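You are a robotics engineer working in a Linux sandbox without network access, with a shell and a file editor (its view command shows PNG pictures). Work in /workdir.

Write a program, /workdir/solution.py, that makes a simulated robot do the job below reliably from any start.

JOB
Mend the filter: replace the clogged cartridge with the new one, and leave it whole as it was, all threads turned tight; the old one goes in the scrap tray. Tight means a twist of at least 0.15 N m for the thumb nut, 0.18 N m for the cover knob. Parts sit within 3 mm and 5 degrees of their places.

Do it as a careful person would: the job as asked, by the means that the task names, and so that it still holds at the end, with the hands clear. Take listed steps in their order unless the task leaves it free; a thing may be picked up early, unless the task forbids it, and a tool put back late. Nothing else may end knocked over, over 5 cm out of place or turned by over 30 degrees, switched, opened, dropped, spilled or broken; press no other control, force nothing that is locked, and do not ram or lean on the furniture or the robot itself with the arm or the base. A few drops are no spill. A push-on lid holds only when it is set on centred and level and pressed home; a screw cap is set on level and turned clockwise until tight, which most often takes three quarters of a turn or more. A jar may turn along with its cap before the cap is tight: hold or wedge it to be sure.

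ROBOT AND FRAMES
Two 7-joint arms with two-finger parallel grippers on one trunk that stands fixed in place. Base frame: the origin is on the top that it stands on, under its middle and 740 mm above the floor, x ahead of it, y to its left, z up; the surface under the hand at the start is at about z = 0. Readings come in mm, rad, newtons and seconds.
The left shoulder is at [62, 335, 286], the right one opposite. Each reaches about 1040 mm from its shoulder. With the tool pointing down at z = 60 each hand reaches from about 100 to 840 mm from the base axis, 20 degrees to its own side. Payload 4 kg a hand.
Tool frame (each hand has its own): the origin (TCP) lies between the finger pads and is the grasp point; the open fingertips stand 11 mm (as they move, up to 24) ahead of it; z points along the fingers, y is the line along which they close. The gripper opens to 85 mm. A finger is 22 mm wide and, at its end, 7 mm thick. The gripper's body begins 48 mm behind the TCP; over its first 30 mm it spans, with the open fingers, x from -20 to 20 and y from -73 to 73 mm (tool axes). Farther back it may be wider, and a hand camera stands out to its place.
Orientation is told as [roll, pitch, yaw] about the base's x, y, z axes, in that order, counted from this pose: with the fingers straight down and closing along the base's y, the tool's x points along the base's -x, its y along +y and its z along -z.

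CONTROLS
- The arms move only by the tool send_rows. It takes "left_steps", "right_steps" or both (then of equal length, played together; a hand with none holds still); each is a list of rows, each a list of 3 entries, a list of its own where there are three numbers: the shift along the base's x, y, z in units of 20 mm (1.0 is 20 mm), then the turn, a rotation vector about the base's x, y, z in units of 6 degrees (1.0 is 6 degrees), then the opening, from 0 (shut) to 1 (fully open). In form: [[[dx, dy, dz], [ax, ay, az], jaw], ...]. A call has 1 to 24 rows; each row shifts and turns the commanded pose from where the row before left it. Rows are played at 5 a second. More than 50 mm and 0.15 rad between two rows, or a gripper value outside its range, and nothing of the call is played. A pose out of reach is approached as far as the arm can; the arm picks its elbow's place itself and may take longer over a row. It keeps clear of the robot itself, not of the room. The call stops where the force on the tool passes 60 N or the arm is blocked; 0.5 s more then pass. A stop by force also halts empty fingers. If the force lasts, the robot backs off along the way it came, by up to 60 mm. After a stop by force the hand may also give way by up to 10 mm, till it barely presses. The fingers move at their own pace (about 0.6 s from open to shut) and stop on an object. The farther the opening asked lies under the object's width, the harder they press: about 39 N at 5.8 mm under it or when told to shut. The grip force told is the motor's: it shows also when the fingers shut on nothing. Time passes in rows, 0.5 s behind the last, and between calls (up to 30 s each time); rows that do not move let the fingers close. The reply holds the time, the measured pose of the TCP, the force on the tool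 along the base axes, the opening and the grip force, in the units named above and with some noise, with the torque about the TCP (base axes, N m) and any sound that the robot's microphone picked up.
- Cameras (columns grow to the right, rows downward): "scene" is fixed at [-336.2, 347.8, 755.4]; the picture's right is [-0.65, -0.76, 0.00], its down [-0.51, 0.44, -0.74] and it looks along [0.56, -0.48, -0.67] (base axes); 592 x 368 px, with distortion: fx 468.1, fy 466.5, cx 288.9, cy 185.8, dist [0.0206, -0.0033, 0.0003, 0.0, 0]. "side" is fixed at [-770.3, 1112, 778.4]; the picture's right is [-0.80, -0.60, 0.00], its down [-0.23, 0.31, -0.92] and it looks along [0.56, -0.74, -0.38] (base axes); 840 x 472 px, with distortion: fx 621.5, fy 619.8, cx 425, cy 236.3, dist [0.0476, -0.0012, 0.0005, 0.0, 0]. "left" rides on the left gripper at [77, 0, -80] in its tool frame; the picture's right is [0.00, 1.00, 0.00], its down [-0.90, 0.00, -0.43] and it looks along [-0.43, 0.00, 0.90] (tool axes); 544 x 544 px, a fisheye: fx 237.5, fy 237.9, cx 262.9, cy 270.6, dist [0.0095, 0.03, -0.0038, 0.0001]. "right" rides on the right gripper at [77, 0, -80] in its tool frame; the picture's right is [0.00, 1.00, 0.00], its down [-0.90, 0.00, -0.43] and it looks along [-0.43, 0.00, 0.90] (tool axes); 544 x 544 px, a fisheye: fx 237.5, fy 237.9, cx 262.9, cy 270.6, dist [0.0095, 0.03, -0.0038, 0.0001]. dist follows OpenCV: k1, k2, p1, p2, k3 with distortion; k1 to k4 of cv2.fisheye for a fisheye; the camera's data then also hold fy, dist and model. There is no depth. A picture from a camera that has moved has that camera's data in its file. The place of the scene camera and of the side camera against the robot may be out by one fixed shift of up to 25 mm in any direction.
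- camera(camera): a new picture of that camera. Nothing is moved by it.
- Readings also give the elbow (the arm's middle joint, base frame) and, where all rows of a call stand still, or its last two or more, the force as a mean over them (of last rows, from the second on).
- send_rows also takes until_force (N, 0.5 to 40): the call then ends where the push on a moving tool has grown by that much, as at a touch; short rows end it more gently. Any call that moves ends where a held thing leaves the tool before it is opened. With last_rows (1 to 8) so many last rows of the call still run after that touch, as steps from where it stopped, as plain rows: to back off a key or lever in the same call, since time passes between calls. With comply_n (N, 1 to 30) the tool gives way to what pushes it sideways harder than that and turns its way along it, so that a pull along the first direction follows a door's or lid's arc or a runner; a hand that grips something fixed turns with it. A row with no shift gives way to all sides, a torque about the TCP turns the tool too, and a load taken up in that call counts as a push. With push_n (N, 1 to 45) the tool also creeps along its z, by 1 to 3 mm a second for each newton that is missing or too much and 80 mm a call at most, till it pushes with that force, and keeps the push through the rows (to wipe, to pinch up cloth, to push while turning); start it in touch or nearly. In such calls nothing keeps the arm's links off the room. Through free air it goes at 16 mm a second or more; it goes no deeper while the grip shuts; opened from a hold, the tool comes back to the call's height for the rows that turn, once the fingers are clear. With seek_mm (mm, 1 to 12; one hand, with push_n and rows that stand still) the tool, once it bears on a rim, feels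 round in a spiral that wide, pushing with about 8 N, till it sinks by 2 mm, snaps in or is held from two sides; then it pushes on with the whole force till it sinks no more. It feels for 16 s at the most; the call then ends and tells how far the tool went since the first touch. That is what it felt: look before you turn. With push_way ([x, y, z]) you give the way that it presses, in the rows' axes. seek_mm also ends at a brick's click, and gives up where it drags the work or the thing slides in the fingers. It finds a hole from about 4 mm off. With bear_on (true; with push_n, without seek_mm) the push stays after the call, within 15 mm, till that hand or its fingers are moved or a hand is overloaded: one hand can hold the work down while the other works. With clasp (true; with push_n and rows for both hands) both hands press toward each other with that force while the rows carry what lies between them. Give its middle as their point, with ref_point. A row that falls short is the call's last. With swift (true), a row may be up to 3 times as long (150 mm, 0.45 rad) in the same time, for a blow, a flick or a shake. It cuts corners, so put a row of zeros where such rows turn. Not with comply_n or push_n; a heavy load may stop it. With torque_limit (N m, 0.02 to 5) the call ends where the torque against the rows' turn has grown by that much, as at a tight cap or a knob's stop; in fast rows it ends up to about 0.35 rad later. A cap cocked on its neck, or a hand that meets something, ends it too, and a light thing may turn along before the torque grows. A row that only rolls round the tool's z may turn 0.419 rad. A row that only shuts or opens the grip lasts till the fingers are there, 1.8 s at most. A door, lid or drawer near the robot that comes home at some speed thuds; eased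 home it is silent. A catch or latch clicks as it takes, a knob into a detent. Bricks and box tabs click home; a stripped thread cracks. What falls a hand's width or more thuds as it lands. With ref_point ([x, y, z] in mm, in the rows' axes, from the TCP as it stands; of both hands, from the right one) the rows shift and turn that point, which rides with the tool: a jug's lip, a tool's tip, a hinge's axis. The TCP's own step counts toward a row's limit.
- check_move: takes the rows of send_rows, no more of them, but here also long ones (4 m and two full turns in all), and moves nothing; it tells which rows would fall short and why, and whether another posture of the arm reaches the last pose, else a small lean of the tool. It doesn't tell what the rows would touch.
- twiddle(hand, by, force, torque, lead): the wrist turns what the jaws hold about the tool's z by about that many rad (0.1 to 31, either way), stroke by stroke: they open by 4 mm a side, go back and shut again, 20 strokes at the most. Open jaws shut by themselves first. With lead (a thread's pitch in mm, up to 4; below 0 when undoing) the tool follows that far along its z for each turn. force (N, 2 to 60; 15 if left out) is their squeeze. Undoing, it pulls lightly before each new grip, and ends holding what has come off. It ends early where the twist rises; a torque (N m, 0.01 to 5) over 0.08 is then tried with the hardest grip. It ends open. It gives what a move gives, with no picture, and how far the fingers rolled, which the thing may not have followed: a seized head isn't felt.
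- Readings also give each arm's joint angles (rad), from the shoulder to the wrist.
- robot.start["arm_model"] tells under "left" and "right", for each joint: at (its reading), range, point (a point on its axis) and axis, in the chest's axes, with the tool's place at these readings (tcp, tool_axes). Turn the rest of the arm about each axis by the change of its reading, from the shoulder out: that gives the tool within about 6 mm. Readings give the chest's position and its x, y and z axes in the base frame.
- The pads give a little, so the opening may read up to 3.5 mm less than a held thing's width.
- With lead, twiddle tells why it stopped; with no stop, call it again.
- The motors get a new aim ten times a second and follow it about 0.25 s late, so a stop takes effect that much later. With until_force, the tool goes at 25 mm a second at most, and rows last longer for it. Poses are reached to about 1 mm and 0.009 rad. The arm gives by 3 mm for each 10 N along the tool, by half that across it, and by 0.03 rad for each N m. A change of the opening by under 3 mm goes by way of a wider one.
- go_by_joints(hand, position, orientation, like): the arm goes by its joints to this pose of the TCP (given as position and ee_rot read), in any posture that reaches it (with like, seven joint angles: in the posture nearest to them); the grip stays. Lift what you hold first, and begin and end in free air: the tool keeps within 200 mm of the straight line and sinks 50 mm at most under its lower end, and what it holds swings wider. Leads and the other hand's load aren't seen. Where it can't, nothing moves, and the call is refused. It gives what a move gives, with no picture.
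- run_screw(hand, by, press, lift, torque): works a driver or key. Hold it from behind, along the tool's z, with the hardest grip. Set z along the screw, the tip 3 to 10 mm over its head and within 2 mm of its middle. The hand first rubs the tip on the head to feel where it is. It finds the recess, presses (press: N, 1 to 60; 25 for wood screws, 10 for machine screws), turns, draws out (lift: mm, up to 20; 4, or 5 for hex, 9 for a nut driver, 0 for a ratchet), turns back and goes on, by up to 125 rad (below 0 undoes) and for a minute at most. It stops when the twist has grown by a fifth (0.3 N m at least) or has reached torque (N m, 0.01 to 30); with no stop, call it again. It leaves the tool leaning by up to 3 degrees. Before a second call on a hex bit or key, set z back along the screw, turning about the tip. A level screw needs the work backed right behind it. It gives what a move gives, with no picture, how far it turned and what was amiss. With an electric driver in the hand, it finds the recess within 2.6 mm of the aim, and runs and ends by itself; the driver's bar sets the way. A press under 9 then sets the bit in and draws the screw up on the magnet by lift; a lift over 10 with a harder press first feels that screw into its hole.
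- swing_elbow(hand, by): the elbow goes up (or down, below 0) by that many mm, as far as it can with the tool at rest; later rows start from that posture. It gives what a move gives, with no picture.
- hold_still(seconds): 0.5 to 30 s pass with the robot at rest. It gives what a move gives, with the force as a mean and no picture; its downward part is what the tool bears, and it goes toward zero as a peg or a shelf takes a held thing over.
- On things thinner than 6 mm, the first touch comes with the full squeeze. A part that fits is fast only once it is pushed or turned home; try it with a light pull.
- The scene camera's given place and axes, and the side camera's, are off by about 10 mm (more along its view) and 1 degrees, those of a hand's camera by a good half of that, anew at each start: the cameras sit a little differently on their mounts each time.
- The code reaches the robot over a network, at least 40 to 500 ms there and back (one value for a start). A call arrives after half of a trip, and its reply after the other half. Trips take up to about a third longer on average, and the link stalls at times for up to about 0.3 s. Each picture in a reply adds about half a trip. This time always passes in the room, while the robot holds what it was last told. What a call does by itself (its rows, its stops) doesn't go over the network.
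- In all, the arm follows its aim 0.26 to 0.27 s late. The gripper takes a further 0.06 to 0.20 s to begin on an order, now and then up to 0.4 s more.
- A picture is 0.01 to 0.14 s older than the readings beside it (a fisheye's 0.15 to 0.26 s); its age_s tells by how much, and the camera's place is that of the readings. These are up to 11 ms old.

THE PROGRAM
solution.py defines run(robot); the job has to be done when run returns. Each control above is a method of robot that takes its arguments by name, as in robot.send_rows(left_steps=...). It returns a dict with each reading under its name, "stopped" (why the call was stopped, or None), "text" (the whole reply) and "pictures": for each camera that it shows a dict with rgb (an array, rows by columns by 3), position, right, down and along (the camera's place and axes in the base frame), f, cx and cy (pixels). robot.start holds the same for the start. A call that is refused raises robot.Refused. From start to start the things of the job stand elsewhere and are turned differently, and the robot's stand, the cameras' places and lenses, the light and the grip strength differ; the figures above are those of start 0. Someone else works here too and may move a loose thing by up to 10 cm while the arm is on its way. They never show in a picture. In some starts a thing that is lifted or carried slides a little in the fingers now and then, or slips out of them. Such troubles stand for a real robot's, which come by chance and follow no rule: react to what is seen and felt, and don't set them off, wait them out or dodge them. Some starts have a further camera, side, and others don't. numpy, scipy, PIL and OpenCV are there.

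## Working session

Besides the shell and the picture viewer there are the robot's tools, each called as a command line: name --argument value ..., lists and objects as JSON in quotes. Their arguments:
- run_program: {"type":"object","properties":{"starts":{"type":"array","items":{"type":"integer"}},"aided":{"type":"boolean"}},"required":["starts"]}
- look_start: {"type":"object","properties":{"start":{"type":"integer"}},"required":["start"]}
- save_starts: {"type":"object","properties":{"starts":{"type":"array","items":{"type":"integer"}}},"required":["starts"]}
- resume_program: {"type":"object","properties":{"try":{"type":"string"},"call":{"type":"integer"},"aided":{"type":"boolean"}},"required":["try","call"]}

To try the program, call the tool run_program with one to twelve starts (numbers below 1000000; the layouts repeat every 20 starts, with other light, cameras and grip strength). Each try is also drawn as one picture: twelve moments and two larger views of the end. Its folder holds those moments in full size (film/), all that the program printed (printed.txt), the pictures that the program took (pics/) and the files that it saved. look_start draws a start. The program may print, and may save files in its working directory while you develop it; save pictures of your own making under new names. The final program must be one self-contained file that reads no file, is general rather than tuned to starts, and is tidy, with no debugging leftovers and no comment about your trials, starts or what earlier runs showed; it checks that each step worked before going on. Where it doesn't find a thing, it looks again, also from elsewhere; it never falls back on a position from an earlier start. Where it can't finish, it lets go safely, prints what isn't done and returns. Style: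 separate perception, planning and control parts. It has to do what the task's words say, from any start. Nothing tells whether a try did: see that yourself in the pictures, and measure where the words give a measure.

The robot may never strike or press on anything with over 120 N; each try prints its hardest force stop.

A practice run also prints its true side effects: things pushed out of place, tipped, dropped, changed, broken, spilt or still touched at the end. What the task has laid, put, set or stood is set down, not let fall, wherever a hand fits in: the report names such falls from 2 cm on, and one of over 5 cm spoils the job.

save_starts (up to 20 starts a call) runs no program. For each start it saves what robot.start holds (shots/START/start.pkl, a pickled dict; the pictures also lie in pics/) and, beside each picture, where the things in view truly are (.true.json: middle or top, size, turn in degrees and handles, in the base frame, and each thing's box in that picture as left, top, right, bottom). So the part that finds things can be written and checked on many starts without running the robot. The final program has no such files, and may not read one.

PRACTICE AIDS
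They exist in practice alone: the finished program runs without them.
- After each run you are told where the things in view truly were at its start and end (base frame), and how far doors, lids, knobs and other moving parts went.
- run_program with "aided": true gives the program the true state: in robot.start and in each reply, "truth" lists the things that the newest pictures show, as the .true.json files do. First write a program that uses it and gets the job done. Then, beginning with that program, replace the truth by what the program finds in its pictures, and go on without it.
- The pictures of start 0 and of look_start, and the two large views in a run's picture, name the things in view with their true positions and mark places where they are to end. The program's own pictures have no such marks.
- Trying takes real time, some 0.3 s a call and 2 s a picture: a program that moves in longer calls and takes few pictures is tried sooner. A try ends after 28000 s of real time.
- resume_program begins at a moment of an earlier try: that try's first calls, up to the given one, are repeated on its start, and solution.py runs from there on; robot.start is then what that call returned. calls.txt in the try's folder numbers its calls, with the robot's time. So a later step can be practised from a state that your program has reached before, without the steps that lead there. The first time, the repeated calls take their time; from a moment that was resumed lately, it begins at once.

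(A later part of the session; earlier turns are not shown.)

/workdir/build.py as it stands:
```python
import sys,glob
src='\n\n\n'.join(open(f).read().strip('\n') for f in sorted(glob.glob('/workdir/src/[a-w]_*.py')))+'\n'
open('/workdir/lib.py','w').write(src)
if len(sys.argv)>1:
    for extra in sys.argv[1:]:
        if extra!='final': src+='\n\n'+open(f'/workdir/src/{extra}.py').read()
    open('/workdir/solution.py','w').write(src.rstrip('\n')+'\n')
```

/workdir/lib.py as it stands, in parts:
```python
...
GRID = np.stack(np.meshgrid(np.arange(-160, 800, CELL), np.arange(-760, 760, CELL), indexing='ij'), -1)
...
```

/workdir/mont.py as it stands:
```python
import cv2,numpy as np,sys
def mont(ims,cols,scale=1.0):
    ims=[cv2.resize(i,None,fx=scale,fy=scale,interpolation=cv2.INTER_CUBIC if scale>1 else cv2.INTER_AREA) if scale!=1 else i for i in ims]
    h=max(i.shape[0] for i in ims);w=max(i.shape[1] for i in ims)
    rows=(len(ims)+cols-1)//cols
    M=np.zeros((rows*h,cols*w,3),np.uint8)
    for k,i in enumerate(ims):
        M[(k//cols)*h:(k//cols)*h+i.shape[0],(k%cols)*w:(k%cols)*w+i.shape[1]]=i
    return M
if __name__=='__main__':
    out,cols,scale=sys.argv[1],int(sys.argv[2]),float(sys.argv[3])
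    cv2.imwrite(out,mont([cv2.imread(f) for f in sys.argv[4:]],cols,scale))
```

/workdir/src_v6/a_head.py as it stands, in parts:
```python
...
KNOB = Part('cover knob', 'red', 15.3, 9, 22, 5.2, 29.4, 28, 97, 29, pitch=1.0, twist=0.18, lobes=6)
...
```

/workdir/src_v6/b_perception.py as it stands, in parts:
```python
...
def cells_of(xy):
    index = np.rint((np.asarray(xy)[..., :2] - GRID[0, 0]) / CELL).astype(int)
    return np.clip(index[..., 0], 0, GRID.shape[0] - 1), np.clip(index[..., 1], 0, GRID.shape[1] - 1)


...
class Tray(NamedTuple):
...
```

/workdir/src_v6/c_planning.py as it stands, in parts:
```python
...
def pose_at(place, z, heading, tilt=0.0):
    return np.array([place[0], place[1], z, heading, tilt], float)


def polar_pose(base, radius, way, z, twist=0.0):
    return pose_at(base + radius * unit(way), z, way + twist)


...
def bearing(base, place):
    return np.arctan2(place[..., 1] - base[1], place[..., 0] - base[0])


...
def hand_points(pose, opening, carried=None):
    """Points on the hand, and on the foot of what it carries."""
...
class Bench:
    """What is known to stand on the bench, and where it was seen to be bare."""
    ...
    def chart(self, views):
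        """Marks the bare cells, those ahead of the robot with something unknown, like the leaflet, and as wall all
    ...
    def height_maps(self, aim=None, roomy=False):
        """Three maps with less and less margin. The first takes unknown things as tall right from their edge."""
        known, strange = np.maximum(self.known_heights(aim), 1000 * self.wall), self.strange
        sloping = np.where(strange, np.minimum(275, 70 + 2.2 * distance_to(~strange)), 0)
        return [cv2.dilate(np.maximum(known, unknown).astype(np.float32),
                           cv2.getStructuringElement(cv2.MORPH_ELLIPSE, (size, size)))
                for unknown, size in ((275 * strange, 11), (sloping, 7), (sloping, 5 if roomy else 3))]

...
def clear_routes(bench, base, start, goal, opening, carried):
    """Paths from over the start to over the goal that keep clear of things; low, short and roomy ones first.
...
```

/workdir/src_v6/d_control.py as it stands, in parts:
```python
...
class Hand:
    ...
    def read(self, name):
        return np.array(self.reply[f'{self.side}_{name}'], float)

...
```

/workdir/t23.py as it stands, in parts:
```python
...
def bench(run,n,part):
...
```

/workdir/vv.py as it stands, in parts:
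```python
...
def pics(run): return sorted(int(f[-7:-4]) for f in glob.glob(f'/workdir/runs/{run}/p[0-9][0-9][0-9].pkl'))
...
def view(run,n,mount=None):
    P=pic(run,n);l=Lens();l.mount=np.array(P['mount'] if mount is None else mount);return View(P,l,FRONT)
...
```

```bash
cd /workdir && cat t23.py; cat mock.py; cat src/b_perception.py
```

```text
"""rank of the true place among the first guesses, for every Rescue.do in aided runs"""
import re,sys,glob,pickle,numpy as np,cv2,importlib
from vv import *
import lib as S
NAME={p.name:p for p in TN}
def cases():
    for f in sorted(glob.glob('runs/02[468]_*/log.txt')):
        run=f.split('/')[1];L=open(f).read().split('\n');part=None
        for i,l in enumerate(L):
            m=re.match(r'# find (.*?) \[(.*?)\]',l)
            if m: part=NAME[m.group(1)];place=np.array(m.group(2).split(),float)
            if l.startswith('# do [') and part:
                n=next((int(x.split()[0]) for x in L[i:] if ' PIC ' in x),None)
                if n and pic(run,n)['truth']: yield run,n,part,place
def bench(run,n,part):
    ps=pics(run);V=[view(run,k) for k in ps[:2]];T={}
    for k in ps:
        if k>n:break
        for t in pic(run,k)['truth'] or []:T[t['name']]=t
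    b=S.Bench([np.array([62,331.]),np.array([62,-331.])]);T0={t['name']:t for k in ps[:2] for t in pic(run,k)['truth']}
    b.stud=np.array(T0['cover knob']['centre'][:2]);b.tray=S.Tray(np.array(T['vac scrap']['top'][:2]),np.radians(T['vac scrap']['yaw']))
    b.loose={NEW:np.array(T0['new cartridge']['centre'][:2])};b.chart(V);b.loose={};b.stack={}
    for p,name in TN.items():
        c=np.array(T[name]['centre'])
        if p is part:continue
        if apart(c,b.stud)<5:b.stack[p]=p.seat
        elif b.tray.depth(c[:2])<0:b.loose[p]=c[:2]
    return b,T[TN[part]]
if __name__=='__main__':
    out=[]
    for run,n,part,place in cases():
        b,t=bench(run,n,part);out.append((run,n,part.name,place,t,{k:v for k,v in b.__dict__.items()}))
    pickle.dump(out,open('v/t23.pkl','wb'));print(len(out))
"""offline smoke test: kinematic mock robot, truth-based perception stubs (real survey pictures)"""
import sys,importlib,numpy as np,traceback,time
from scipy.spatial.transform import Rotation as Rot
from data import sv
from base import Kin,rot_of,rpy_of
import lib as S
class Refused(Exception):pass
class Mock:
    Refused=Refused
    def __init__(s,n):
        s.V,s.T,st=sv(n);s.start=st;s.K={k:Kin(st,k) for k in('left','right')}
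        s.p={k:np.array(st[k+'_position'],float) for k in s.K};s.R={k:rot_of(st[k+'_ee_rot']) for k in s.K}
        s.q={k:np.array(st[k+'_joint angles']) for k in s.K};s.w={k:85. for k in s.K};s.held={k:None for k in s.K}
        s.stud=np.array(s.T['cover knob']['centre'][:2])
        s.parts={p:np.r_[s.stud,p.seat] for p in(S.KNOB,S.COVER,S.NUT,S.OLD)};s.parts[S.NEW]=np.r_[s.T['new cartridge']['centre'][:2],0]
        s.tray=S.Tray(np.array(s.T['vac scrap']['top'][:2]),np.radians(s.T['vac scrap']['yaw']))
        s.turn={S.KNOB:0.,S.NUT:0.};s.t=0;s.calls=0;s.pics=0;s.tz=0;s.maxz=0;s.high=0;s.notes=[]
    def reply(s,stop=None):
        r={'stopped':stop,'text':'','clock':s.t};s.t+=1;s.calls+=1
        for k in s.K:r.update({k+'_position':s.p[k].copy(),k+'_ee_rot':rpy_of(s.R[k]),k+'_width':s.w[k],k+'_torque':[0,0,s.tz],k+'_joint angles':s.q[k],k+'_wrist_force':[0,0,0],k+'_mean force':[0,0,0]})
        return r
    def ik(s,k,p,R,q):
        q,e=s.K[k].ik(p,R,q,25);return q,e<5e-3
    def check_move(s,**a):
        (k,rows),=a.items();k=k[:-6];p,R,q=s.p[k],s.R[k],s.q[k];s.calls+=1
        assert len(rows)<=24
        for d,w,j in rows:
            p=p+np.array(d)*20;R=Rot.from_rotvec(np.array(w)*np.radians(6)).as_matrix()@R
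            q,ok=s.ik(k,p,R,q)
            if not ok:return{'text':'fall short'}
        return{'text':'ok'}
    def send_rows(s,until_force=None,torque_limit=None,push_n=None,seek_mm=None,**a):
        (k,rows),=a.items();k=k[:-6];assert 1<=len(rows)<=24
        for d,w,j in rows:
            d=np.array(d)*20;w=np.array(w)*np.radians(6);s.t+=.2
            assert np.linalg.norm(d)<=50 and(np.linalg.norm(w)<=.15 or(np.linalg.norm(w)<=.419 and np.linalg.norm(d)<.3)),(d,w)
            h=s.held[k]
            if j*85>s.w[k] and h:s.notes.append('%s:%s@%d,%d'%(k[0],h.name[:7],*s.parts[h][:2]));s.held[k]=h=None
            if not h:
                s.w[k]=j*85
                c=[p for p,x in s.parts.items() if S.apart(x,s.p[k])<9 and abs(x[2]+p.grip-s.p[k][2])<5 and j*85<p.width]
                if c:h=s.held[k]=c[0];s.w[k]=h.width
            s.tz=0
            if not h and until_force and j*85<21 and d[2]<0:
                top=max(x[2]+p.height for p,x in s.parts.items() if S.apart(x,s.stud)<3)+24
                if s.p[k][2]+d[2]<top:s.p[k]=np.r_[s.p[k][:2],top];return s.reply('force as was asked')
            if h:
                x=s.parts[h];on=S.apart(x,s.stud)<3
                if h.pitch and on and x[2]<h.seat+6*h.pitch+1 and(s.turn[h]<37.7 or w[2]<-.01):
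                    s.turn[h]=min(s.turn[h],37.7)+w[2];x[2]=h.seat+h.pitch*s.turn[h]/6.283;s.tz=max(0,-s.turn[h]*1.8)
                    if torque_limit and s.tz>torque_limit and w[2]<0:s.turn[h]-=w[2];s.tz=0;return s.reply('torque')
                    if until_force and d[2]>1:return s.reply('force as was asked')
                else:
                    floor=h.seat+6*h.pitch if on else 4 if s.tray.depth(x[:2])>0 else 0
                    if x[2]+d[2]<floor-.5 and d[2]<0:assert until_force;s.p[k]=s.p[k]-[0,0,x[2]-floor];x[2]=floor;return s.reply('force as was asked')
                    x+=d;s.maxz=max(s.maxz,x[2]);s.high+=.2*(x[2]>60 and not on)
            s.p[k]=s.p[k]+d;s.R[k]=Rot.from_rotvec(w).as_matrix()@s.R[k];s.q[k],ok=s.ik(k,s.p[k],s.R[k],s.q[k])
        return s.reply()
    def hold_still(s,seconds):return s.reply()
    def go_by_joints(s,hand,position,orientation,like):
        s.p[hand]=np.array(position);s.R[hand]=rot_of(orientation);s.q[hand],e=s.K[hand].ik(s.p[hand],s.R[hand],like);assert e<1e-3
        return s.reply()
    def camera(s,camera):
        s.pics+=1;return{'pictures':{camera:s.V[camera]}}
def one(n):
    M=Mock(n);cache={}
    def look(self,hand):
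        M.pics+=1
        if hand.side not in cache:cache[hand.side]=S.View(M.V[hand.side],hand.lens,self.bench.sample_points(M.V[hand.side]['position']))
        return cache[hand.side]
    S.Crew.look=look
    S.fit_part=lambda v,p,g,f,reach=10:S.Fix(M.parts[p][:2].copy(),0.3,.8,1)
    S.spot_part=lambda v,p,g,r,f:S.fit_part(v,p,g,0);S.lies_in_tray=lambda *a:True
    S.share_of=lambda *a:1;S.find_tray=lambda v:M.tray;S.Lens.calibrate=lambda *a:M.stud.copy()
    t=time.time()
    def noted(self,*a):Exception.__init__(self,*a);M.errs.append(a[0])
    S.Failure.__init__=noted;M.errs=[]
    try:S.run(M);res='ok %s'%M.errs
    except S.Failure as e:res='FAIL '+str(e)
    except Exception:res=traceback.format_exc()
    return'%d %s t=%.0f calls=%d pics=%d maxz=%.0f high=%.0f cpu=%.0f %s'%(n,res,M.t,M.calls,M.pics,M.maxz,M.high,time.time()-t,' '.join(x for x in M.notes if '@' not in x or '%d,%d'%tuple(M.stud) not in x and S.apart(M.stud,np.array(x.split('@')[1].split(','),float))>4))
if __name__=='__main__':
    from multiprocessing import Pool
    L=[int(x) for x in sys.argv[1:]] or range(20,40)
    with Pool(2,maxtasksperchild=1) as P:
        for r in P.imap(one,L):print(r,flush=True)

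# ======================================================================================================
# Perception
# ======================================================================================================

CELL = 4.0
GRID = np.stack(np.meshgrid(np.arange(-160, 800, CELL), np.arange(-760, 760, CELL), indexing='ij'), -1)


def ramp(value, low, high):
    return np.clip((value - low) / (high - low), 0, 1)


def ring_mean(image, inner, outer):
    """The mean of a map on GRID over a ring round each cell."""
    reach = int(outer / CELL)
    distance = np.hypot(*np.mgrid[-reach:reach + 1, -reach:reach + 1]) * CELL
    kernel = ((distance >= inner) & (distance <= outer)).astype(np.float32)
    return cv2.filter2D(image.astype(np.float32), -1, kernel / kernel.sum())


def distance_to(mask):
    return ndimage.distance_transform_edt(~mask) * CELL


def cells_of(xy):
    index = np.rint((np.asarray(xy)[..., :2] - GRID[0, 0]) / CELL).astype(int)
    return np.clip(index[..., 0], 0, GRID.shape[0] - 1), np.clip(index[..., 1], 0, GRID.shape[1] - 1)


def project(picture, mount, points):
    """Pixels of points in a fisheye picture; mount is the camera's error, a shift and a turn."""
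    axes = np.array([picture['right'], picture['down'], picture['along']], float)
    local = (points - np.asarray(picture['position'], float)) @ axes.T - mount[:3]
    x, y, z = np.moveaxis(local @ Rotation.from_rotvec(mount[3:]).as_matrix(), -1, 0)
    off_axis = np.maximum(np.hypot(x, y), 1e-9)
    angle = np.minimum(np.arctan2(off_axis, z), 1.8)
    scale = angle * np.polyval([*picture['dist'][3::-1], 1], angle ** 2) / off_axis
    return np.stack([picture['cx'] + picture['f'] * x * scale, picture['cy'] + picture['fy'] * y * scale], -1)


class Lens:
    """A hand camera's seat on its mount, found from sightings of things that stood still."""

    def __init__(self):
        self.mount = np.zeros(6)

    def calibrate(self, pictures, points):
        """Takes where one point seemed to be in each picture, and returns where it is."""
        pixels = [project(picture, self.mount, point) for picture, point in zip(pictures, points)]
        spread = np.array([4, 4, 6, 0.01, 0.01, 0.01])

        def misfit(x):
            point = at_height(x[6:], points[0][2])
            errors = [project(picture, x[:6], point) - pixel for picture, pixel in zip(pictures, pixels)]
            return np.concatenate([np.ravel(errors) / 0.25, x[:6] / spread])

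        best = least_squares(misfit, np.r_[self.mount, points[-1][:2]], loss='soft_l1', f_scale=2,
                             x_scale=np.r_[spread, 4, 4])
        self.mount = best.x[:6]
        return best.x[6:]


def slopes(image, blur):
    smooth = cv2.GaussianBlur(image.astype(np.float32), (0, 0), blur)
    return [cv2.Sobel(smooth, cv2.CV_32F, *order) / 8 for order in ((1, 0), (0, 1))]


def spread_out(image, mask):
    """A smooth image that follows the given one where the mask is set."""
    small = cv2.resize(np.dstack([image * mask[..., None], mask]).astype(np.float32), (68, 68),
                       interpolation=cv2.INTER_AREA)
    small = cv2.GaussianBlur(small, (0, 0), 4) + 0.02 * cv2.GaussianBlur(small, (0, 0), 20)
    return cv2.resize(small[..., :-1] / (small[..., -1:] + 1e-9), mask.shape[::-1])


def unmasked(dark):
    """All but the dark that reaches in from the top or bottom: the fisheye's surround and the fingers."""
    blobs = ndimage.label(dark)[0]
    return ~ndimage.binary_dilation(np.isin(blobs, np.r_[blobs[0], blobs[-1]]) & dark, iterations=4)


class View:
    """A hand camera's picture. Its tone is log lightness, redness and yellowness, told against the bench's."""

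    def __init__(self, picture, lens, bench_points):
        self.picture, self.lens = picture, lens
        self.position = np.asarray(picture['position'], float)
        log = np.log(cv2.GaussianBlur(np.asarray(picture['rgb'], np.float32), (0, 0), 0.6) + 8)
        tone = np.dstack([log.mean(2), log[..., 0] - log[..., 1], log[..., 1] - log[..., 2]])
        self.open = unmasked(tone[..., 0] < 3.6)
        tone -= self._usual_tone(tone, bench_points)
        self.open &= unmasked(tone[..., 0] < -1.15)
        bench = self._bench_region(tone)
        local = spread_out(tone, bench)
        self.tone = tone - spread_out(tone, bench & ((tone - local)[..., 1:].sum(2) > -0.04))
        light, red, yellow = np.moveaxis(self.tone, -1, 0)
        warm = cv2.GaussianBlur(red + yellow, (0, 0), 0.8)
        like_bench = (warm > -0.08) & (np.maximum(red, yellow) < 0.15) & (red > -0.1) & (light > -1.2)
        self.colours = {
            'plain': like_bench,
            'bench': like_bench & ndimage.binary_dilation(bench, iterations=12),
            'red': ramp(red, 0.2, 0.4) * ramp(red - yellow, 0.1, 0.3),
            'yellow': ramp(yellow, 0.2, 0.4) * ramp(yellow - red, 0.1, 0.3),
            'brown': ramp(warm, 0.2, 0.4) * (1 - ramp(red - yellow, 0.25, 0.45)) * ramp(red, 0.03, 0.1),
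            'white': ramp(-warm, 0.04, 0.12) * ramp(light, -0.3, 0.1),
            'clear': ramp(-warm, 0.02, 0.08) * ramp(light, -0.9, -0.5),
            'grey': np.maximum(ramp(-warm, 0.04, 0.1), light < -1.2),
            'steel': ramp(-warm, 0.07, 0.15) * (1 - ramp(light, 0.0, 0.3)),
        }

    def _usual_tone(self, tone, bench_points):
        points = at_height(bench_points, 0)
        samples = self.sample(tone, points)[self.sample(self.open, points) > 0.9]
        if len(samples) < 50:
            samples = tone[self.open][::20]
        middle = np.median(samples, 0)
        for width in (0.15, 0.1, 0.06):
            alike = np.abs(samples - middle)[:, 1:].sum(1) < width
            middle = np.median(samples[alike], 0) if alike.any() else middle
        return middle

    def _bench_region(self, tone):
        """The edgeless patches that have the usual colour in good part; sheen pales the rest of them."""
        steep = np.linalg.norm(np.dstack(slopes(tone * [1, 2, 2], 1.2)), axis=2)
        usual = self.open & (np.abs(tone[..., 1:]).sum(2) < 0.07) & (tone[..., 0] > -0.9)
        limit = max(0.04, 2.8 * np.median(steep[usual])) if usual.any() else 0.04
        blobs = ndimage.label(ndimage.binary_erosion(self.open & (steep < limit), iterations=2))[0]
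        area, votes = np.bincount(blobs.ravel()), np.bincount(blobs.ravel(), usual.ravel())
        return ((votes > 100) & (votes > 0.2 * area))[blobs] & (blobs > 0)

    def pixels(self, points):
        return project(self.picture, self.lens.mount, points)

    def sample(self, image, points):
        pixels = self.pixels(points).astype(np.float32)
        flat = pixels.reshape(-1, 2)
        rows = np.resize(flat, (-(-len(flat) // 1024), 1024, 2))
        values = cv2.remap(image.astype(np.float32), rows, None, cv2.INTER_LINEAR)
        return values.reshape(-1, *image.shape[2:])[:len(flat)].reshape(pixels.shape[:-1] + image.shape[2:])

    def plan(self, colour, z):
        """A colour's map on GRID, as if all that is seen lay at height z."""
        return self.sample(self.colours[colour] * self.open, at_height(GRID, z))

    def sees(self, z):
        return self.sample(self.open, at_height(GRID, z))


def filter_score(view):
    """How much each cell looks like a red knob over a steel block on the open bench."""
    red = view.plan('red', KNOB.seat + KNOB.height)
    knob = ring_mean(red, 6, 13) * (1 - ring_mean(red, 26, 34)) ** 2
    block = ramp(ring_mean(view.plan('steel', 20), 25, 50), 0, 0.4)
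    return knob * block * ramp(ring_mean(view.plan('plain', 0), 80, 110), 0.25, 0.75)


def part_score(view, part):
    """How much each cell looks like the part standing on the bench."""
    top = view.plan(part.colour, part.height)
    score = ring_mean(top, part.bore + 1, part.radius - 2)
    score *= ramp(ring_mean(view.plan('plain', part.height / 2), part.radius + 8, part.radius + 24), 0.3, 0.9)
    if part.colour == 'white':
        light = view.sample(view.tone[..., 0], at_height(GRID, part.height))
        face = ring_mean(light, part.bore + 1, part.radius - 2)
        score *= 0.3 + 0.7 * ramp(face - ring_mean(light, 0, 4), 0, 0.25)
    return score


def patch_score(view, part, hidden):
    """How much each cell looks like the part on the bench, however it lies; known things show at the hidden ones."""
    colour = view.plan(part.hue, part.height / 2)
    middle = ring_mean(colour * ~hidden if part.hue == 'grey' else colour, 0, part.radius - 2)
    return middle * (1 - ring_mean(colour * ~hidden, 2 * part.radius, 2 * part.radius + 12)) ** 2


def likely_places(views, score, z, count=3):
    """The best cells by a score, over all views that see them: a list of (score, place)."""
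    total, weight = 0, 0.3
    for view in views:
        closeness = view.sees(z) / (1 + (apart(GRID, view.position) / 450) ** 4)
        total = total + closeness * ndimage.uniform_filter(ndimage.maximum_filter(score(view), 5), 3)
        weight = weight + closeness
    total = total / weight
    places = []
    for _ in range(count):
        best = np.unravel_index(np.argmax(total), total.shape)
        places.append((float(total[best]), GRID[best]))
        total = np.where(apart(GRID, GRID[best]) < 50, 0, total)
    return places


class Tray(NamedTuple):
    centre: np.ndarray
    heading: float

    def depth(self, xy):
        """How far points lie inside the tray's outline."""
        local = (xy - self.centre) @ np.array([unit(self.heading), unit(self.heading + np.pi / 2)]).T
        return (TRAY_SIZE / 2 - np.abs(local)).min(-1)


def find_tray(views):
    """The red patch that is most like the tray in size, or None."""
    best, least = None, 45.0
    for view in views:
        rim, foot = (ndimage.binary_fill_holes(ndimage.binary_closing(view.plan('red', z) > 0.5, iterations=2))
                     for z in (TRAY_HEIGHT, 8))
        blobs, count = ndimage.label(ndimage.binary_opening(rim & foot, iterations=3))
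        for blob in range(1, count + 1):
            points = GRID[blobs == blob].astype(np.float32)
            centre, size, degrees = cv2.minAreaRect(points)
            heading = np.radians(degrees) + (np.pi / 2 if size[1] > size[0] else 0)
            area = len(points) * CELL ** 2
            misfit = (np.abs(np.sort(size)[::-1] + CELL - TRAY_SIZE).sum() + 40 * abs(1 - area / TRAY_SIZE.prod())
                      + apart(centre, view.position) / 40)
            if misfit < least:
                best, least = Tray(np.array(centre), heading), misfit
    return best


class Fix(NamedTuple):
    """Where a part was seen, which way a lobe of it points, and how well the picture bore that out."""
    place: np.ndarray
    phase: float
    edges: float
    colour: float

    @property
    def sure(self):
        return self.edges > 0.42 and self.colour > 0.5


def outline(part, toward, phase):
    """Points on the edges of a standing part that show from one side, their normals, and which are the bore's."""
    angles = np.linspace(0, 2 * np.pi, 48, endpoint=False)
    if part.colour == 'clear':
        far, near = toward + np.pi + np.linspace(-1.9, 1.9, 36), toward + np.linspace(-1.3, 1.3, 24)
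        rings = [((part.radius - 1.8) * unit(far), part.height, far), ((part.radius + 0.7) * unit(near), 0, near),
                 (part.bore * unit(angles[::4]), part.height, angles[::4])]
    else:
        wave = 1.3 if part.lobes else 0.0
        radius = part.radius + wave * np.cos(part.lobes * (angles - phase))
        lean = np.arctan(wave * part.lobes * np.sin(part.lobes * (angles - phase)) / radius)
        rings = [(radius[:, None] * unit(angles), part.height, angles + lean),
                 (part.bore * unit(angles[::2]), part.height, angles[::2])]
    facing = np.concatenate([facing for *_, facing in rings])
    is_bore = np.arange(len(facing)) >= len(facing) - len(rings[-1][2])
    return np.concatenate([at_height(xy, z) for xy, z, _ in rings]), at_height(unit(facing), 0), is_bore


class EdgeFit:
    """Lays the outline of a part that stands with its foot at a given height on the edges in a view."""

    def __init__(self, view, part, foot):
        self.view, self.part, self.foot = view, part, foot
        if part.colour == 'red':
            image, blur, self.faint = view.picture['rgb'] @ np.array([[1], [-1], [0]]) / 100, 0.8, 0.05
        elif part.colour == 'clear':
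            image, blur, self.faint = view.tone * [0.35, 2.5, 2.5], 1.2, 0.025
        else:
            image, blur, self.faint = view.tone, 0.6, 0.06
        self.slopes = np.dstack(slopes(image, blur))

    def outline(self, place, phase):
        return outline(self.part, np.arctan2(*(self.view.position[:2] - place)[::-1]), phase)

    def steps(self, place, phase, shifts):
        """The strength of the edge at each outline point, for each of the shifts of the points."""
        points, normals, _ = self.outline(place, phase)
        points = points + at_height(place, self.foot)
        tangent = self.view.pixels(points + np.cross([0, 0, 0.5], normals)) - self.view.pixels(points)
        tangent /= np.linalg.norm(tangent, axis=-1, keepdims=True)
        along_u, along_v = np.split(self.view.sample(self.slopes, points + shifts), 2, axis=-1)
        return np.linalg.norm(along_u * tangent[:, 1:] - along_v * tangent[:, :1], axis=-1)

    def match(self, place, phase, shifts):
        steps = self.steps(place, phase, at_height(shifts, 0)[:, None])
        return (steps / (steps + self.faint)).mean(1)

    def search(self, guess, reach):
        steps = np.arange(-reach, reach + 0.5)
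        shifts = np.stack(np.meshgrid(steps, steps), -1).reshape(-1, 2)
        phases = np.radians(np.arange(0, 60, 7.5)) if self.part.lobes else [0.0]
        scores = np.array([self.match(guess, phase, shifts) for phase in phases])
        which, where = np.unravel_index(np.argmax(scores), scores.shape)
        return guess + shifts[where], phases[which]

    def refine(self, place, phase):
        """Least squares on the nearest edge across each outline point; the sizes of rim and bore are left free."""
        across = np.linspace(-2.4, 2.4, 25)
        for _ in range(4):
            points, normals, is_bore = self.outline(place, phase)
            steps = self.steps(place, phase, across[:, None, None] * normals)
            peak = np.maximum(steps - 0.7 * steps.max(0), 0)
            offset = across @ peak / (peak.sum(0) + 1e-9)
            weight = steps.max(0) / (steps.max(0) + 2 * self.faint) * (np.abs(offset) < 2)
            weight *= np.where(is_bore, 1, 0.03) if self.part.lobes else 1
            turn = points[:, 0] * normals[:, 1] - points[:, 1] * normals[:, 0]
            model = np.c_[normals[:, :2], turn / 10, ~is_bore, is_bore]
            change = np.zeros(5)
            for tolerance in (2.0, 0.8, 0.5, 0.4):
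                trust = weight / (1 + ((offset - model @ change) / tolerance) ** 2)
                change = np.linalg.solve(model.T * trust @ model + 0.005 * np.eye(5), model.T * trust @ offset)
            place, phase = place + change[:2], phase + change[2] / 10
        return place, phase


def fit_part(view, part, guess, foot, reach=10):
    """Where a standing part is, within reach of the guess."""
    fit = EdgeFit(view, part, foot)
    place, phase = fit.refine(*fit.search(np.array(guess[:2], float), reach))
    face = place + (part.radius + part.bore) / 2 * unit(np.linspace(0, 2 * np.pi, 24))
    colour = view.sample(view.colours[part.colour], at_height(face, foot + part.height)).mean()
    return Fix(place, phase, float(fit.match(place, phase, np.zeros((1, 2)))[0]), float(colour))


class Posture(NamedTuple):
    """How a part lies: its middle, which way and how far its top leans, and how well the pictures bore that out."""
    centre: np.ndarray
    way: float
    lean: float
    match: float


def rims_of(part):
    """Points on the rims of a standing part, from its middle."""
    body = 24.5 if part.colour == 'clear' else part.radius + 0.15 * part.lobes
    return np.concatenate([at_height(radius * unit(np.arange(20) * np.pi / 10), z - part.height / 2)
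                           for radius, z in ((part.sole, 0), (body, 8), (body, part.height))])


def silhouette_match(view, part, points):
    """For each set of points, how much more of the part's colour lies just inside their outline than outside."""
    angles = np.arange(24) * np.pi / 12
    pixels = view.pixels(points)
    corners = np.take_along_axis(pixels, np.argmax(pixels @ unit(angles).T, axis=1)[..., None], axis=1)
    sides = np.roll(corners, -1, axis=1) - corners
    steps = np.array([-1, -2.5, -5, 1, 2.5, 5])
    probes = corners + sides / 2 + steps[:, None, None, None] * unit(angles + np.pi / 24)
    values = ndimage.map_coordinates(view.open * view.colours[part.hue], [probes[..., 1], probes[..., 0]], order=1)
    return np.average(values[:3].mean(0) - values[3:].mean(0), axis=1, weights=np.linalg.norm(sides, axis=2) + 0.1)


def fit_lean(views, part, guess, lean):
    """The posture near a place that best fits the views, for a part that rests with this lean."""
    rims = Rotation.from_euler('y', lean).apply(rims_of(part))
    height, best = -rims[:, 2].min(), np.r_[guess, 0]
    for reach, count, step in ((24, 12, 4), (4, 1, 2), (2, 1, 1), (1, 1, 0.5)):
        shifts, turns = np.arange(-reach, reach + 0.1, step), np.arange(-count, count + 1) * step * np.pi / 48
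        trials = best + np.array(list(product(shifts, shifts, turns if np.sin(lean) > 0.1 else [0])))
        points = rims @ Rotation.from_euler('z', -trials[:, 2:]).as_matrix() + at_height(trials[:, None, :2], height)
        matches = np.mean([silhouette_match(view, part, points) for view in views], 0)
        best = trials[np.argmax(matches)]
    return Posture(at_height(best[:2], height), best[2], lean, float(matches.max()))


def fit_posture(views, part, guess):
    """Finds in which of its resting postures a part lies near a place."""
    leans = [0, np.pi / 2] + [np.pi] * (part.sole != part.radius) + [0.96] * (part.sole < part.radius)
    return max((fit_lean(views, part, guess, lean) for lean in leans), key=lambda posture: posture.match)


def spot_part(view, part, near, reach, is_free):
    """A sure fix of a part that stands on a free piece of the bench within reach of a place, or None."""
    def score(seen):
        return part_score(seen, part) * (1 - ramp(apart(GRID, near), reach, reach + 40))

    def is_good(fix):
        rims = rims_of(part) + at_height(fix.place, part.height / 2)
        return fix.sure and is_free(fix.place) and silhouette_match(view, part, rims[None])[0] > 0.2

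    guesses = [near] + [place for value, place in likely_places([view], score, part.height) if value > 0.2]
    return next(filter(is_good, (fit_part(view, part, guess, 0, reach=12) for guess in guesses)), None)


def is_on_stud(view, part, stud, foot):
    """Whether a part shows on the stud at this height. The cover there takes its colour from what is under it."""
    fix = fit_part(view, part, stud, foot, reach=6)
    return apart(fix.place, stud) < 3.5 and (fix.edges > 0.6 if part.colour == 'clear' else fix.sure)


def lies_in_tray(view, part, tray):
    """Whether a patch of the part's colour and about its size shows inside the tray."""
    inside = ndimage.binary_opening(view.plan(part.colour, part.height * 0.7) > 0.4) & (tray.depth(GRID) > 2)
    return inside.sum() * CELL ** 2 > part.radius ** 2


def share_of(view, colour, place, radius, z):
    """How much of the camera's half of a disc has a colour; a held part may hide the other half."""
    toward = np.arctan2(*(view.position[:2] - place)[::-1])
    points = place + np.linspace(0, radius, 8)[:, None, None] * unit(toward + np.linspace(-1.5, 1.5, 16))
    return float(view.sample(view.colours[colour], at_height(points, z)).mean())
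```

```bash
cd /workdir && python3 build.py dev >/dev/null; grep -n "check NO" runs/029_start108/log.txt | awk -F'row 1: ' '{print substr($2,1,70)}' | sort | uniq -c | sort -rn | head; grep -n -B3 -A3 "reposture<rest" runs/029_start108/log.txt | cut -c1-230 | head -70
```

```text
   1104 joint 6 at its end (1 is at the shoulder); short by 16.0 mm and 0.0 ra
    133 joint 6 at its end (1 is at the shoulder); short by 55.0 mm and 0.0 ra
     19 joint 6 at its end (1 is at the shoulder); short by 19.0 mm and 0.0 ra
      8 
9-  8 PIC right W32,-86,16 C190,30,67 N190,30,80/y-90 K190,30,108/y-90 O190,30,58 T251,268,4/y-95
10-# study_knob left 
11-  10 t24 R send_rows<move 5 p 266.2,-253.7,430.3 r 0.003,0.002,-2.796 F -0.0,-0.7,0.9 Tz 0.01 w 85.1 q 0.6,-0.2,0.1,1.7,0.0,1.7,-0.1,-17,-385,695  
12:  11 t26 R reposture<rest  p 266.7,-254.4,430.1 r 0.003,0.000,-2.796 F -0.9,-0.3,-0.3 Tz 0.01 w 85.1 q 0.4,-0.2,0.0,1.7,0.0,1.7,-0.0,-25,-369,699  
13-  13 t28 L send_rows<move 8 p 192.2,30.8,228.0 r -0.003,0.005,1.979 F -0.2,-0.9,-0.1 Tz 0.01 w 85.2 q 0.9,0.1,-0.3,2.0,0.0,1.0,-0.0,100,285,700  
14-  14 PIC left W32,-86,16 C190,30,67 N190,30,80/y-90 K190,30,108/y-90 O190,30,58 T251,268,4/y-95
15-   fit cover knob foot 97.0 at 190.2,30.3 guess-off -1.8,2.3 ph 0 e 0.81 c 1.00  err 0.2,0.3 truefoot 97
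--
52-  41 check NO left hand would fall short: row 9, 10, 11, 12, 13, 14, 15, 16, 17, 18, 19, 20, 21, 22 (row 9: joint 6 at its end (1 is at the shoulder); short by 57.0 mm and 0.07 rad; another posture of the arm reach
53-  42 check NO left hand would fall short: row 9, 10, 11, 12, 13, 14, 15, 16, 17, 18, 19, 20, 21, 22 (row 9: joint 6 at its end (1 is at the shoulder); short by 56.0 mm and 0.07 rad; another posture of the arm reach
54-  43 t54 L send_rows<rise_to 6 p 190.0,29.3,328.0 r 0.003,0.007,1.975 F 0.1,0.5,-0.5 Tz 0.02 w 85.2 q 0.7,0.1,-0.4,1.7,0.0,1.3,-0.0,82,320,705  
55:  44 t60 L reposture<rest  p 160.8,591.1,480.2 r 0.002,0.000,-1.943 F -0.4,0.0,-0.2 Tz -0.01 w 85.2 q -1.0,-0.1,0.2,1.4,0.0,1.8,-0.0,40,315,706  
56-  46 t63 R send_rows<move 13 p 189.0,28.5,226.8 r -0.007,-0.001,-1.917 F -0.7,0.6,0.1 Tz -0.02 w 85.1 q 0.9,0.3,-0.4,1.8,0.1,1.1,-0.1,142,-240,688  
57-  47 PIC right W32,-86,16 C190,30,67 N190,30,80/y-90 K190,30,108/y-90 O190,30,58 T251,268,4/y-95
58-   fit cover knob foot 97.0 at 191.8,24.5 guess-off 1.5,-4.7 ph 0 e 0.82 c 1.00  err 1.8,-5.5 truefoot 97
--
191-# examine -> Posture(centre=array([250. ,  50.5,  11. ]), way=np.float64(0.0), lean=3.141592653589793, match=0.7628287153494459)
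192-# stand_up Posture(centre=array([250. ,  50.5,  11. ]), way=np.float64(0.0), lean=3.141592653589793, match=0.7628287153494459) 
193-  162 t281 R send_rows<move 15 p 267.3,-254.1,432.2 r -0.004,0.000,-2.789 F -0.9,-0.2,1.0 Tz 0.01 w 85.1 q -0.4,-0.2,-0.5,1.6,-0.1,1.7,0.2,-42,-294,692  
194:  163 t284 R reposture<rest  p 266.4,-254.6,430.2 r 0.002,0.004,-2.787 F 0.0,-0.2,-0.1 Tz 0.01 w 85.1 q 0.3,-0.2,-0.0,1.7,0.0,1.7,0.0,-26,-366,696  
195-  164 check NO left hand would fall short: row 1, 2, 3, 4, 5, 6, 7, 8, 9, 10, 11, 12, 13, 14, 15, 16 (row 1: joint 6 at its end (1 is at the shoulder); short by 16.0 mm and 0.0 rad; another posture of the arm reache
196-  165 check NO left hand would fall short: row 1, 2, 3, 4, 5, 6, 7, 8, 9, 10, 11, 12, 13, 14, 15, 16 (row 1: joint 6 at its end (1 is at the shoulder); short by 16.0 mm and 0.0 rad; another posture of the arm reache
197-  166 check NO left hand would fall short: row 1, 2, 3, 4, 5, 6, 7, 8, 9, 10, 11, 12, 13, 14, 15, 16 (row 1: joint 6 at its end (1 is at the shoulder); short by 16.0 mm and 0.0 rad; another posture of the arm reache
--
238-  207 check NO left hand would fall short: row 1, 2, 3, 4, 5, 6, 7, 8, 9, 10, 11, 12, 13, 14, 15, 16, 17, 18 (row 1: joint 6 at its end (1 is at the shoulder); short by 16.0 mm and 0.0 rad; another posture of the ar
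239-  208 check NO left hand would fall short: row 1, 2, 3, 4, 5, 6, 7, 8, 9, 10, 11, 12, 13, 14, 15, 16, 17, 18, 19 (row 1: joint 6 at its end (1 is at the shoulder); short by 16.0 mm and 0.0 rad; another posture of th
240-  209 t291 L send_rows<rise_to 1 p 161.0,591.0,480.0 r 0.002,0.000,-1.944 F 0.6,-0.8,-0.2 Tz 0.01 w 53.2 q -1.0,-0.1,0.2,1.4,0.0,1.8,-0.0,40,315,706  
241:  210 t292 L reposture<rest  p 161.1,591.0,480.0 r 0.002,0.000,-1.944 F 1.2,0.7,1.3 Tz 0.01 w 53.2 q -1.0,-0.1,0.2,1.4,0.0,1.8,-0.0,40,315,706  
242-  212 t298 R send_rows<move 24 p 296.6,60.9,82.6 r -0.009,0.621,0.422 F -0.1,0.6,-1.2 Tz 0.02 w 53.1 q 0.6,1.1,-0.7,1.1,0.3,1.6,2.4,386,-139,470  
243-  213 t299 R send_rows<move 3 p 289.7,76.7,82.4 r -0.005,0.648,0.555 F 0.1,0.1,0.3 Tz 0.0 w 53.1 q 0.6,1.2,-0.7,1.0,0.3,1.7,2.5,374,-102,452  
244-  214 t300 R send_rows<move 1 p 278.3,66.5,64.1 r -0.005,0.648,0.555 F -0.8,0.1,-0.5 Tz -0.01 w 53.1 q 0.6,1.2,-0.7,1.1,0.3,1.6,2.5,378,-109,449  
--
433-# pick -> False
434-# pick left clogged cartridge -0.35 False 
435-  374 t597 R send_rows<move 15 p 266.0,-257.3,429.6 r -0.002,0.004,-2.793 F -0.5,-0.5,1.0 Tz 0.04 w 85.1 q -0.3,-0.2,-0.4,1.6,-0.1,1.7,0.2,-42,-303,694  
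436:  375 t600 R reposture<rest  p 266.1,-254.6,430.0 r -0.002,0.002,-2.795 F -0.3,-0.1,0.9 Tz 0.0 w 85.1 q 0.3,-0.2,-0.0,1.7,-0.0,1.7,0.0,-27,-365,697  
437-  376 check NO left hand would fall short: row 1, 2, 3, 4, 5, 6, 7, 8, 9, 10, 11, 12, 13 (row 1: joint 6 at its end (1 is at the shoulder); short by 16.0 mm and 0.0 rad; another posture of the arm reaches the last p
438-  377 check NO left hand would fall short: row 1, 2, 3, 4, 5, 6, 7, 8, 9, 10, 11, 12, 13 (row 1: joint 6 at its end (1 is at the shoulder); short by 16.0 mm and 0.0 rad; another posture of the arm reaches the last p
439-  378 check NO left hand would fall short: row 1, 2, 3, 4, 5, 6, 7, 8, 9, 10, 11, 12, 13 (row 1: joint 6 at its end (1 is at the shoulder); short by 16.0 mm and 0.0 rad; another posture of the arm reaches the last p
--
614-  549 check NO left hand would fall short: row 1, 2, 3, 4, 5, 6, 7, 8, 9, 10, 11, 12, 13, 14, 15, 16, 17, 18 (row 1: joint 6 at its end (1 is at the shoulder); short by 16.0 mm and 0.0 rad; another posture of the ar
615-  550 check NO left hand would fall short: row 1, 2, 3, 4, 5, 6, 7, 8, 9, 10, 11, 12, 13, 14, 15, 16, 17, 18, 19 (row 1: joint 6 at its end (1 is at the shoulder); short by 19.0 mm and 0.0 rad; another posture of th
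616-  551 t625 L send_rows<rise_to 1 p 161.1,590.9,480.0 r 0.002,0.000,-1.944 F -0.1,-0.0,0.5 Tz -0.04 w 69.4 q -1.0,-0.1,0.2,1.4,0.0,1.8,-0.0,40,315,706  
617:  552 t626 L reposture<rest  p 161.1,590.9,480.0 r 0.002,0.000,-1.944 F 0.4,0.3,0.2 Tz -0.01 w 69.4 q -1.0,-0.1,0.2,1.4,0.0,1.8,-0.0,40,315,706  
618-  554 t630 R send_rows<move 14 p 233.6,120.7,245.5 r 0.005,0.000,-1.927 F -0.2,0.6,0.0 Tz -0.05 w 85.1 q 1.0,0.5,-0.4,1.4,0.2,1.2,-0.1,177,-173,659  
619-  555 PIC right W32,-86,16 C296,-48,31 N187,135,6/y110 K301,56,11/y13 O229,121,16 T251,268,4/y-95
620-# examine [232. 124.] 
--
637-# pick -> False
638-# pick left clogged cartridge -0.35 False 
639-  566 t649 R send_rows<move 15 p 268.0,-252.2,429.4 r 0.003,-0.005,-2.782 F -0.6,-0.6,1.2 Tz 0.02 w 85.1 q 0.3,-0.2,-0.0,1.6,-0.0,1.7,0.0,-20,-359,696  
640:  567 t650 R reposture<rest  p 267.0,-254.4,429.3 r -0.002,0.002,-2.791 F -0.9,0.3,0.5 Tz 0.03 w 85.1 q 0.4,-0.2,0.0,1.7,0.0,1.7,0.0,-26,-367,697  
641-  568 check NO left hand would fall short: row 1, 2, 3, 4, 5, 6, 7, 8, 9, 10, 11, 12, 13 (row 1: joint 6 at its end (1 is at the shoulder); short by 16.0 mm and 0.0 rad; another posture of the arm reaches the last p
642-  569 check NO left hand would fall short: row 1, 2, 3, 4, 5, 6, 7, 8, 9, 10, 11, 12, 13 (row 1: joint 6 at its end (1 is at the shoulder); short by 16.0 mm and 0.0 rad; another posture of the arm reaches the last p
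643-  570 check NO left hand would fall short: row 1, 2, 3, 4, 5, 6, 7, 8, 9, 10, 11, 12, 13 (row 1: joint 6 at its end (1 is at the shoulder); short by 16.0 mm and 0.0 rad; another posture of the arm reaches the last p
--
818-  741 check NO left hand would fall short: row 1, 2, 3, 4, 5, 6, 7, 8, 9, 10, 11, 12, 13, 14, 15, 16, 17, 18 (row 1: joint 6 at its end (1 is at the shoulder); short by 19.0 mm and 0.0 rad; another posture of the ar
819-  742 check NO left hand would fall short: row 1, 2, 3, 4, 5, 6, 7, 8, 9, 10, 11, 12, 13, 14, 15, 16, 17, 18, 19 (row 1: joint 6 at its end (1 is at the shoulder); short by 19.0 mm and 0.0 rad; another posture of th
820-  743 t676 L send_rows<rise_to 1 p 161.1,590.9,480.0 r 0.002,0.000,-1.944 F 0.0,0.0,0.2 Tz 0.0 w 85.3 q -1.0,-0.1,0.2,1.4,0.0,1.8,-0.0,40,315,706  
821:  744 t677 L reposture<rest  p 161.1,590.9,480.0 r 0.002,0.000,-1.944 F -0.3,0.0,-0.3 Tz 0.0 w 85.3 q -1.0,-0.1,0.2,1.4,0.0,1.8,-0.0,40,315,706  
822-  746 t681 R send_rows<move 14 p 230.5,117.5,241.0 r 0.004,-0.002,-1.932 F -0.1,0.7,0.2 Tz 0.05 w 85.1 q 1.0,0.5,-0.4,1.5,0.2,1.2,-0.2,179,-172,658  
823-  747 PIC right W32,-86,16 C296,-48,31 N187,135,6/y110 K301,56,11/y13 O229,121,16 T251,268,4/y-95
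824-# examine [232. 120.] 
--
841-# pick -> False
842-# pick left clogged cartridge -0.35 False 
843-  758 t702 R send_rows<move 15 p 265.1,-253.9,428.6 r 0.006,-0.002,-2.794 F -0.5,-0.6,1.2 Tz 0.0 w 85.1 q 0.4,-0.2,0.0,1.7,0.0,1.7,-0.0,-24,-371,695  
844:  759 t702 R reposture<rest  p 265.9,-254.4,429.8 r 0.006,-0.002,-2.794 F 0.0,0.4,-0.9 Tz 0.01 w 85.1 q 0.4,-0.2,0.0,1.7,0.0,1.7,-0.0,-23,-371,697  
845-  760 check NO left hand would fall short: row 1, 2, 3, 4, 5, 6, 7, 8, 9, 10, 11, 12, 13 (row 1: joint 6 at its end (1 is at the shoulder); short by 16.0 mm and 0.0 rad; another posture of the arm reaches the last p
846-  761 check NO left hand would fall short: row 1, 2, 3, 4, 5, 6, 7, 8, 9, 10, 11, 12, 13 (row 1: joint 6 at its end (1 is at the shoulder); short by 16.0 mm and 0.0 rad; another posture of the arm reaches the last p
```

```bash
cd /workdir && cat > t26.py <<'E'
from t23 import *
b,t=bench('029_start108',160,KNOB)
base=np.array([62,331.])
start=S.polar_pose(base,280,1.2,480)
print(start)
for goal in (start,S.pose_at([250,100],170,S.bearing(base,np.array([250,100.])))):
    R=S.clear_routes(b,base,start,goal,69,None)
    for p in R[:8]: print(np.round(p[:6,2]),p[:,2].max())
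m=b.height_maps()
pts=S.hand_points(start,69)
for h in m:
    v=h[S.cells_of(pts)]; k=np.argmax(v-pts[:,2]); print(v[k],pts[k])
img=np.dstack([b.wall*255,b.strange*255,b.bare*120]).astype(np.uint8)
cv2.imwrite('v/a.png',cv2.resize(img[::-1,::-1],None,fx=3,fy=3,interpolation=0))
E
python3 t26.py
```

```text
[163.46017125 591.97094407 480.           1.2          0.        ]
[887. 887. 887. 887. 887. 887.] 887.0
[947. 947.] 947.0
[947. 947. 947. 947. 947. 947.] 947.0
[ 966.  986. 1006. 1026. 1046. 1046.] 1046.0
[ 966.  986. 1006. 1026. 1046. 1046.] 1046.0
[947. 947. 947. 947. 947. 947.] 947.0
[947. 947. 947. 947. 947. 947.] 947.0
[947. 947. 947. 947. 947. 947.] 947.0
[947. 947. 947. 947. 947. 947.] 947.0
[947. 947. 947. 947. 947. 947.] 947.0
[947. 947. 947. 947. 947. 947.] 947.0
[947. 947. 967. 987. 987. 987.] 987.0
[947. 947. 967. 987. 987. 987.] 987.0
1000.0 [211.39964169 665.60386588 555.        ]
1000.0 [214.76544028 663.22239578 615.        ]
1000.0 [236.20233925 654.88816743 615.        ]
```

View /workdir/v/a.png

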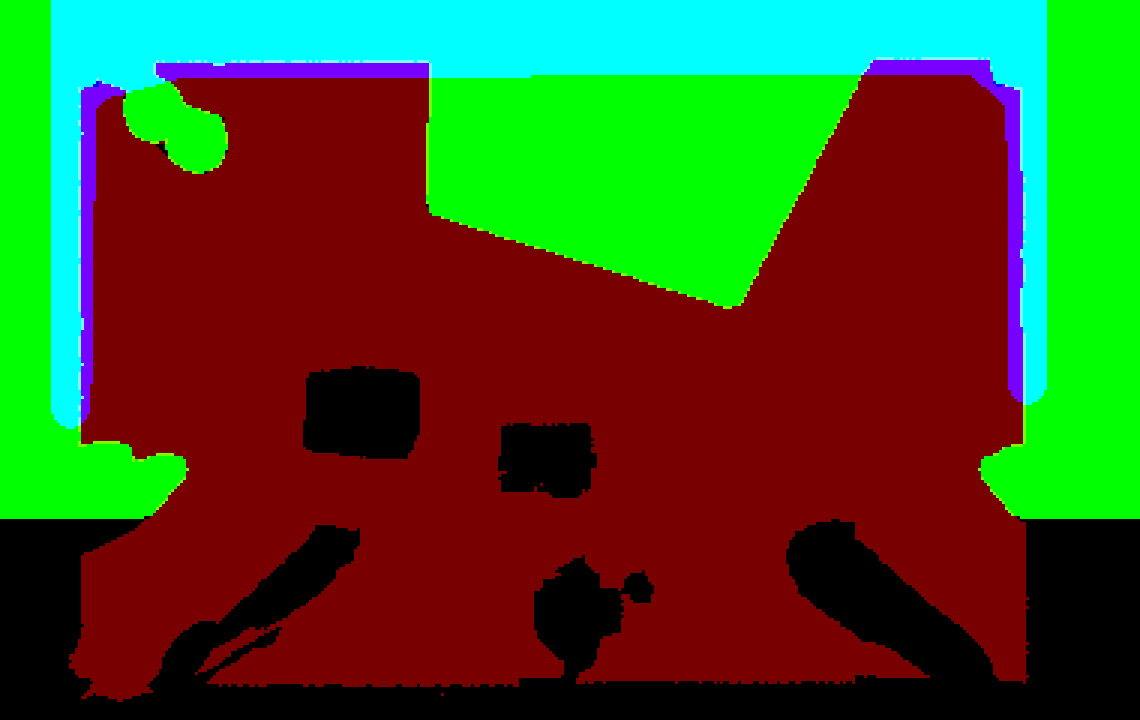

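```bash
cd /workdir && cat vv.py | head -40; cat > t27.py <<'E'
from t23 import *
import os
from multiprocessing import Pool
def one(run):
    ps=pics(run)
    if len(ps)<2: return None
    V=[view(run,k) for k in ps[:2]]
    L=open('runs/%s/log.txt'%run).read()
    m=re.findall(r'#  stud \[(.*?)\] worker (\w+).*?Tray\(centre=array\(\[(.*?)\].*?heading=(?:np.float\d+\()?([-\d.e]+)',L)
    if not m: return None
    stud,worker,c,h=m[-1]
    b=S.Bench([np.array([62,331.]),np.array([62,-331.])])
    b.stud=np.array(stud.split(),float);b.tray=S.Tray(np.array(c.split(','),float),float(h))
    b.chart(V)
    return run,worker,b.stud,b.tray,np.packbits(b.bare)
if __name__=='__main__':
    runs=[f.split('/')[1] for f in sorted(glob.glob('runs/02[1-9]_*/log.txt'))]
    with Pool(2) as P: out=[x for x in P.map(one,runs) if x]
    pickle.dump(out,open('v/t27.pkl','wb'));print(len(out))
E
OMP_NUM_THREADS=1 python3 t27.py
```

```text
"""helpers to load dev pictures"""
import pickle,glob,numpy as np,cv2
from lib import *
from mont import mont
FRONT=GRID[(GRID[...,0]>60)&(GRID[...,0]<400)&(abs(GRID[...,1])<350)][::7]
TN={KNOB:'cover knob',COVER:'filter cover',NUT:'thumb nut',OLD:'clogged cartridge',NEW:'new cartridge'}
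def pics(run): return sorted(int(f[-7:-4]) for f in glob.glob(f'/workdir/runs/{run}/p[0-9][0-9][0-9].pkl'))
def pic(run,n): return pickle.load(open(f'/workdir/runs/{run}/p{n:03d}.pkl','rb'))
def view(run,n,mount=None):
    P=pic(run,n);l=Lens();l.mount=np.array(P['mount'] if mount is None else mount);return View(P,l,FRONT)
def true(P,part): return next((t for t in P['truth'] or [] if t['name']==TN[part]),None)
def crop(v,p3,half=60,scale=3,im=None):
    u=v.pixels(np.array(p3,float));im=v.picture['rgb'][...,::-1] if im is None else im
    M=np.array([[scale,0,scale*(half-u[0])],[0,scale,scale*(half-u[1])]],float)
    return cv2.warpAffine(np.ascontiguousarray(im),M,(2*half*scale,2*half*scale),flags=cv2.INTER_CUBIC)
if __name__=='__main__':
    import sys
    ims=[]
    for n in sys.argv[2:]:
        im=pic(sys.argv[1],int(n))['rgb'][...,::-1].copy();cv2.putText(im,n,(4,20),0,0.7,(0,255,255),2);ims.append(im)
    cv2.imwrite('/workdir/v/a.png',mont(ims,min(3,len(ims))))
78
```

```bash
cd /workdir && cat > t28.py <<'E'
import pickle,numpy as np,cv2,sys
import lib as S
from mont import mont
out=pickle.load(open('v/t27.pkl','rb'))
class V:
    def __init__(s,bare): s.bare=bare; s.position=np.array([300,0,400.])
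    def plan(s,*a): return s.bare*1.0
ims={}
for run,worker,stud,tray,bits in out:
    bare=np.unpackbits(bits)[:S.GRID[...,0].size].reshape(S.GRID.shape[:2])>0
    b=S.Bench([np.array([62,331.]),np.array([62,-331.])]);b.stud=stud;b.tray=tray
    b.chart([V(bare)]); res=[]
    img=np.dstack([b.wall*255,b.strange*160,b.bare*120]).astype(np.uint8)
    for side,base,o in(('left',b.bases[0],1),('right',b.bases[1],-1)):
        r,w,z=(220,-0.35,430) if side==worker else (280,1.2,480)
        pose=S.polar_pose(base,r,w*o,z);pts=S.hand_points(pose,85)
        res.append([int((h[S.cells_of(pts)]+22-pts[:,2]).max()+z) for h in b.height_maps()])
        img[S.cells_of(pts)]=255
    n=int(run.split('start')[1])
    if max(r[2] for r in res)>480 or '-a' in sys.argv: print(run,n%20,worker,res)
    im=np.ascontiguousarray(img[::-1,::-1]);cv2.putText(im,run,(4,230),0,0.5,(0,255,255),1)
    ims[n%20]=im
cv2.imwrite('v/a.png',mont([ims[k] for k in sorted(ims)],4))
E
python3 t28.py
```

```text
029_start108 8 right [[947, 887, 887], [46, 46, 46]]
```

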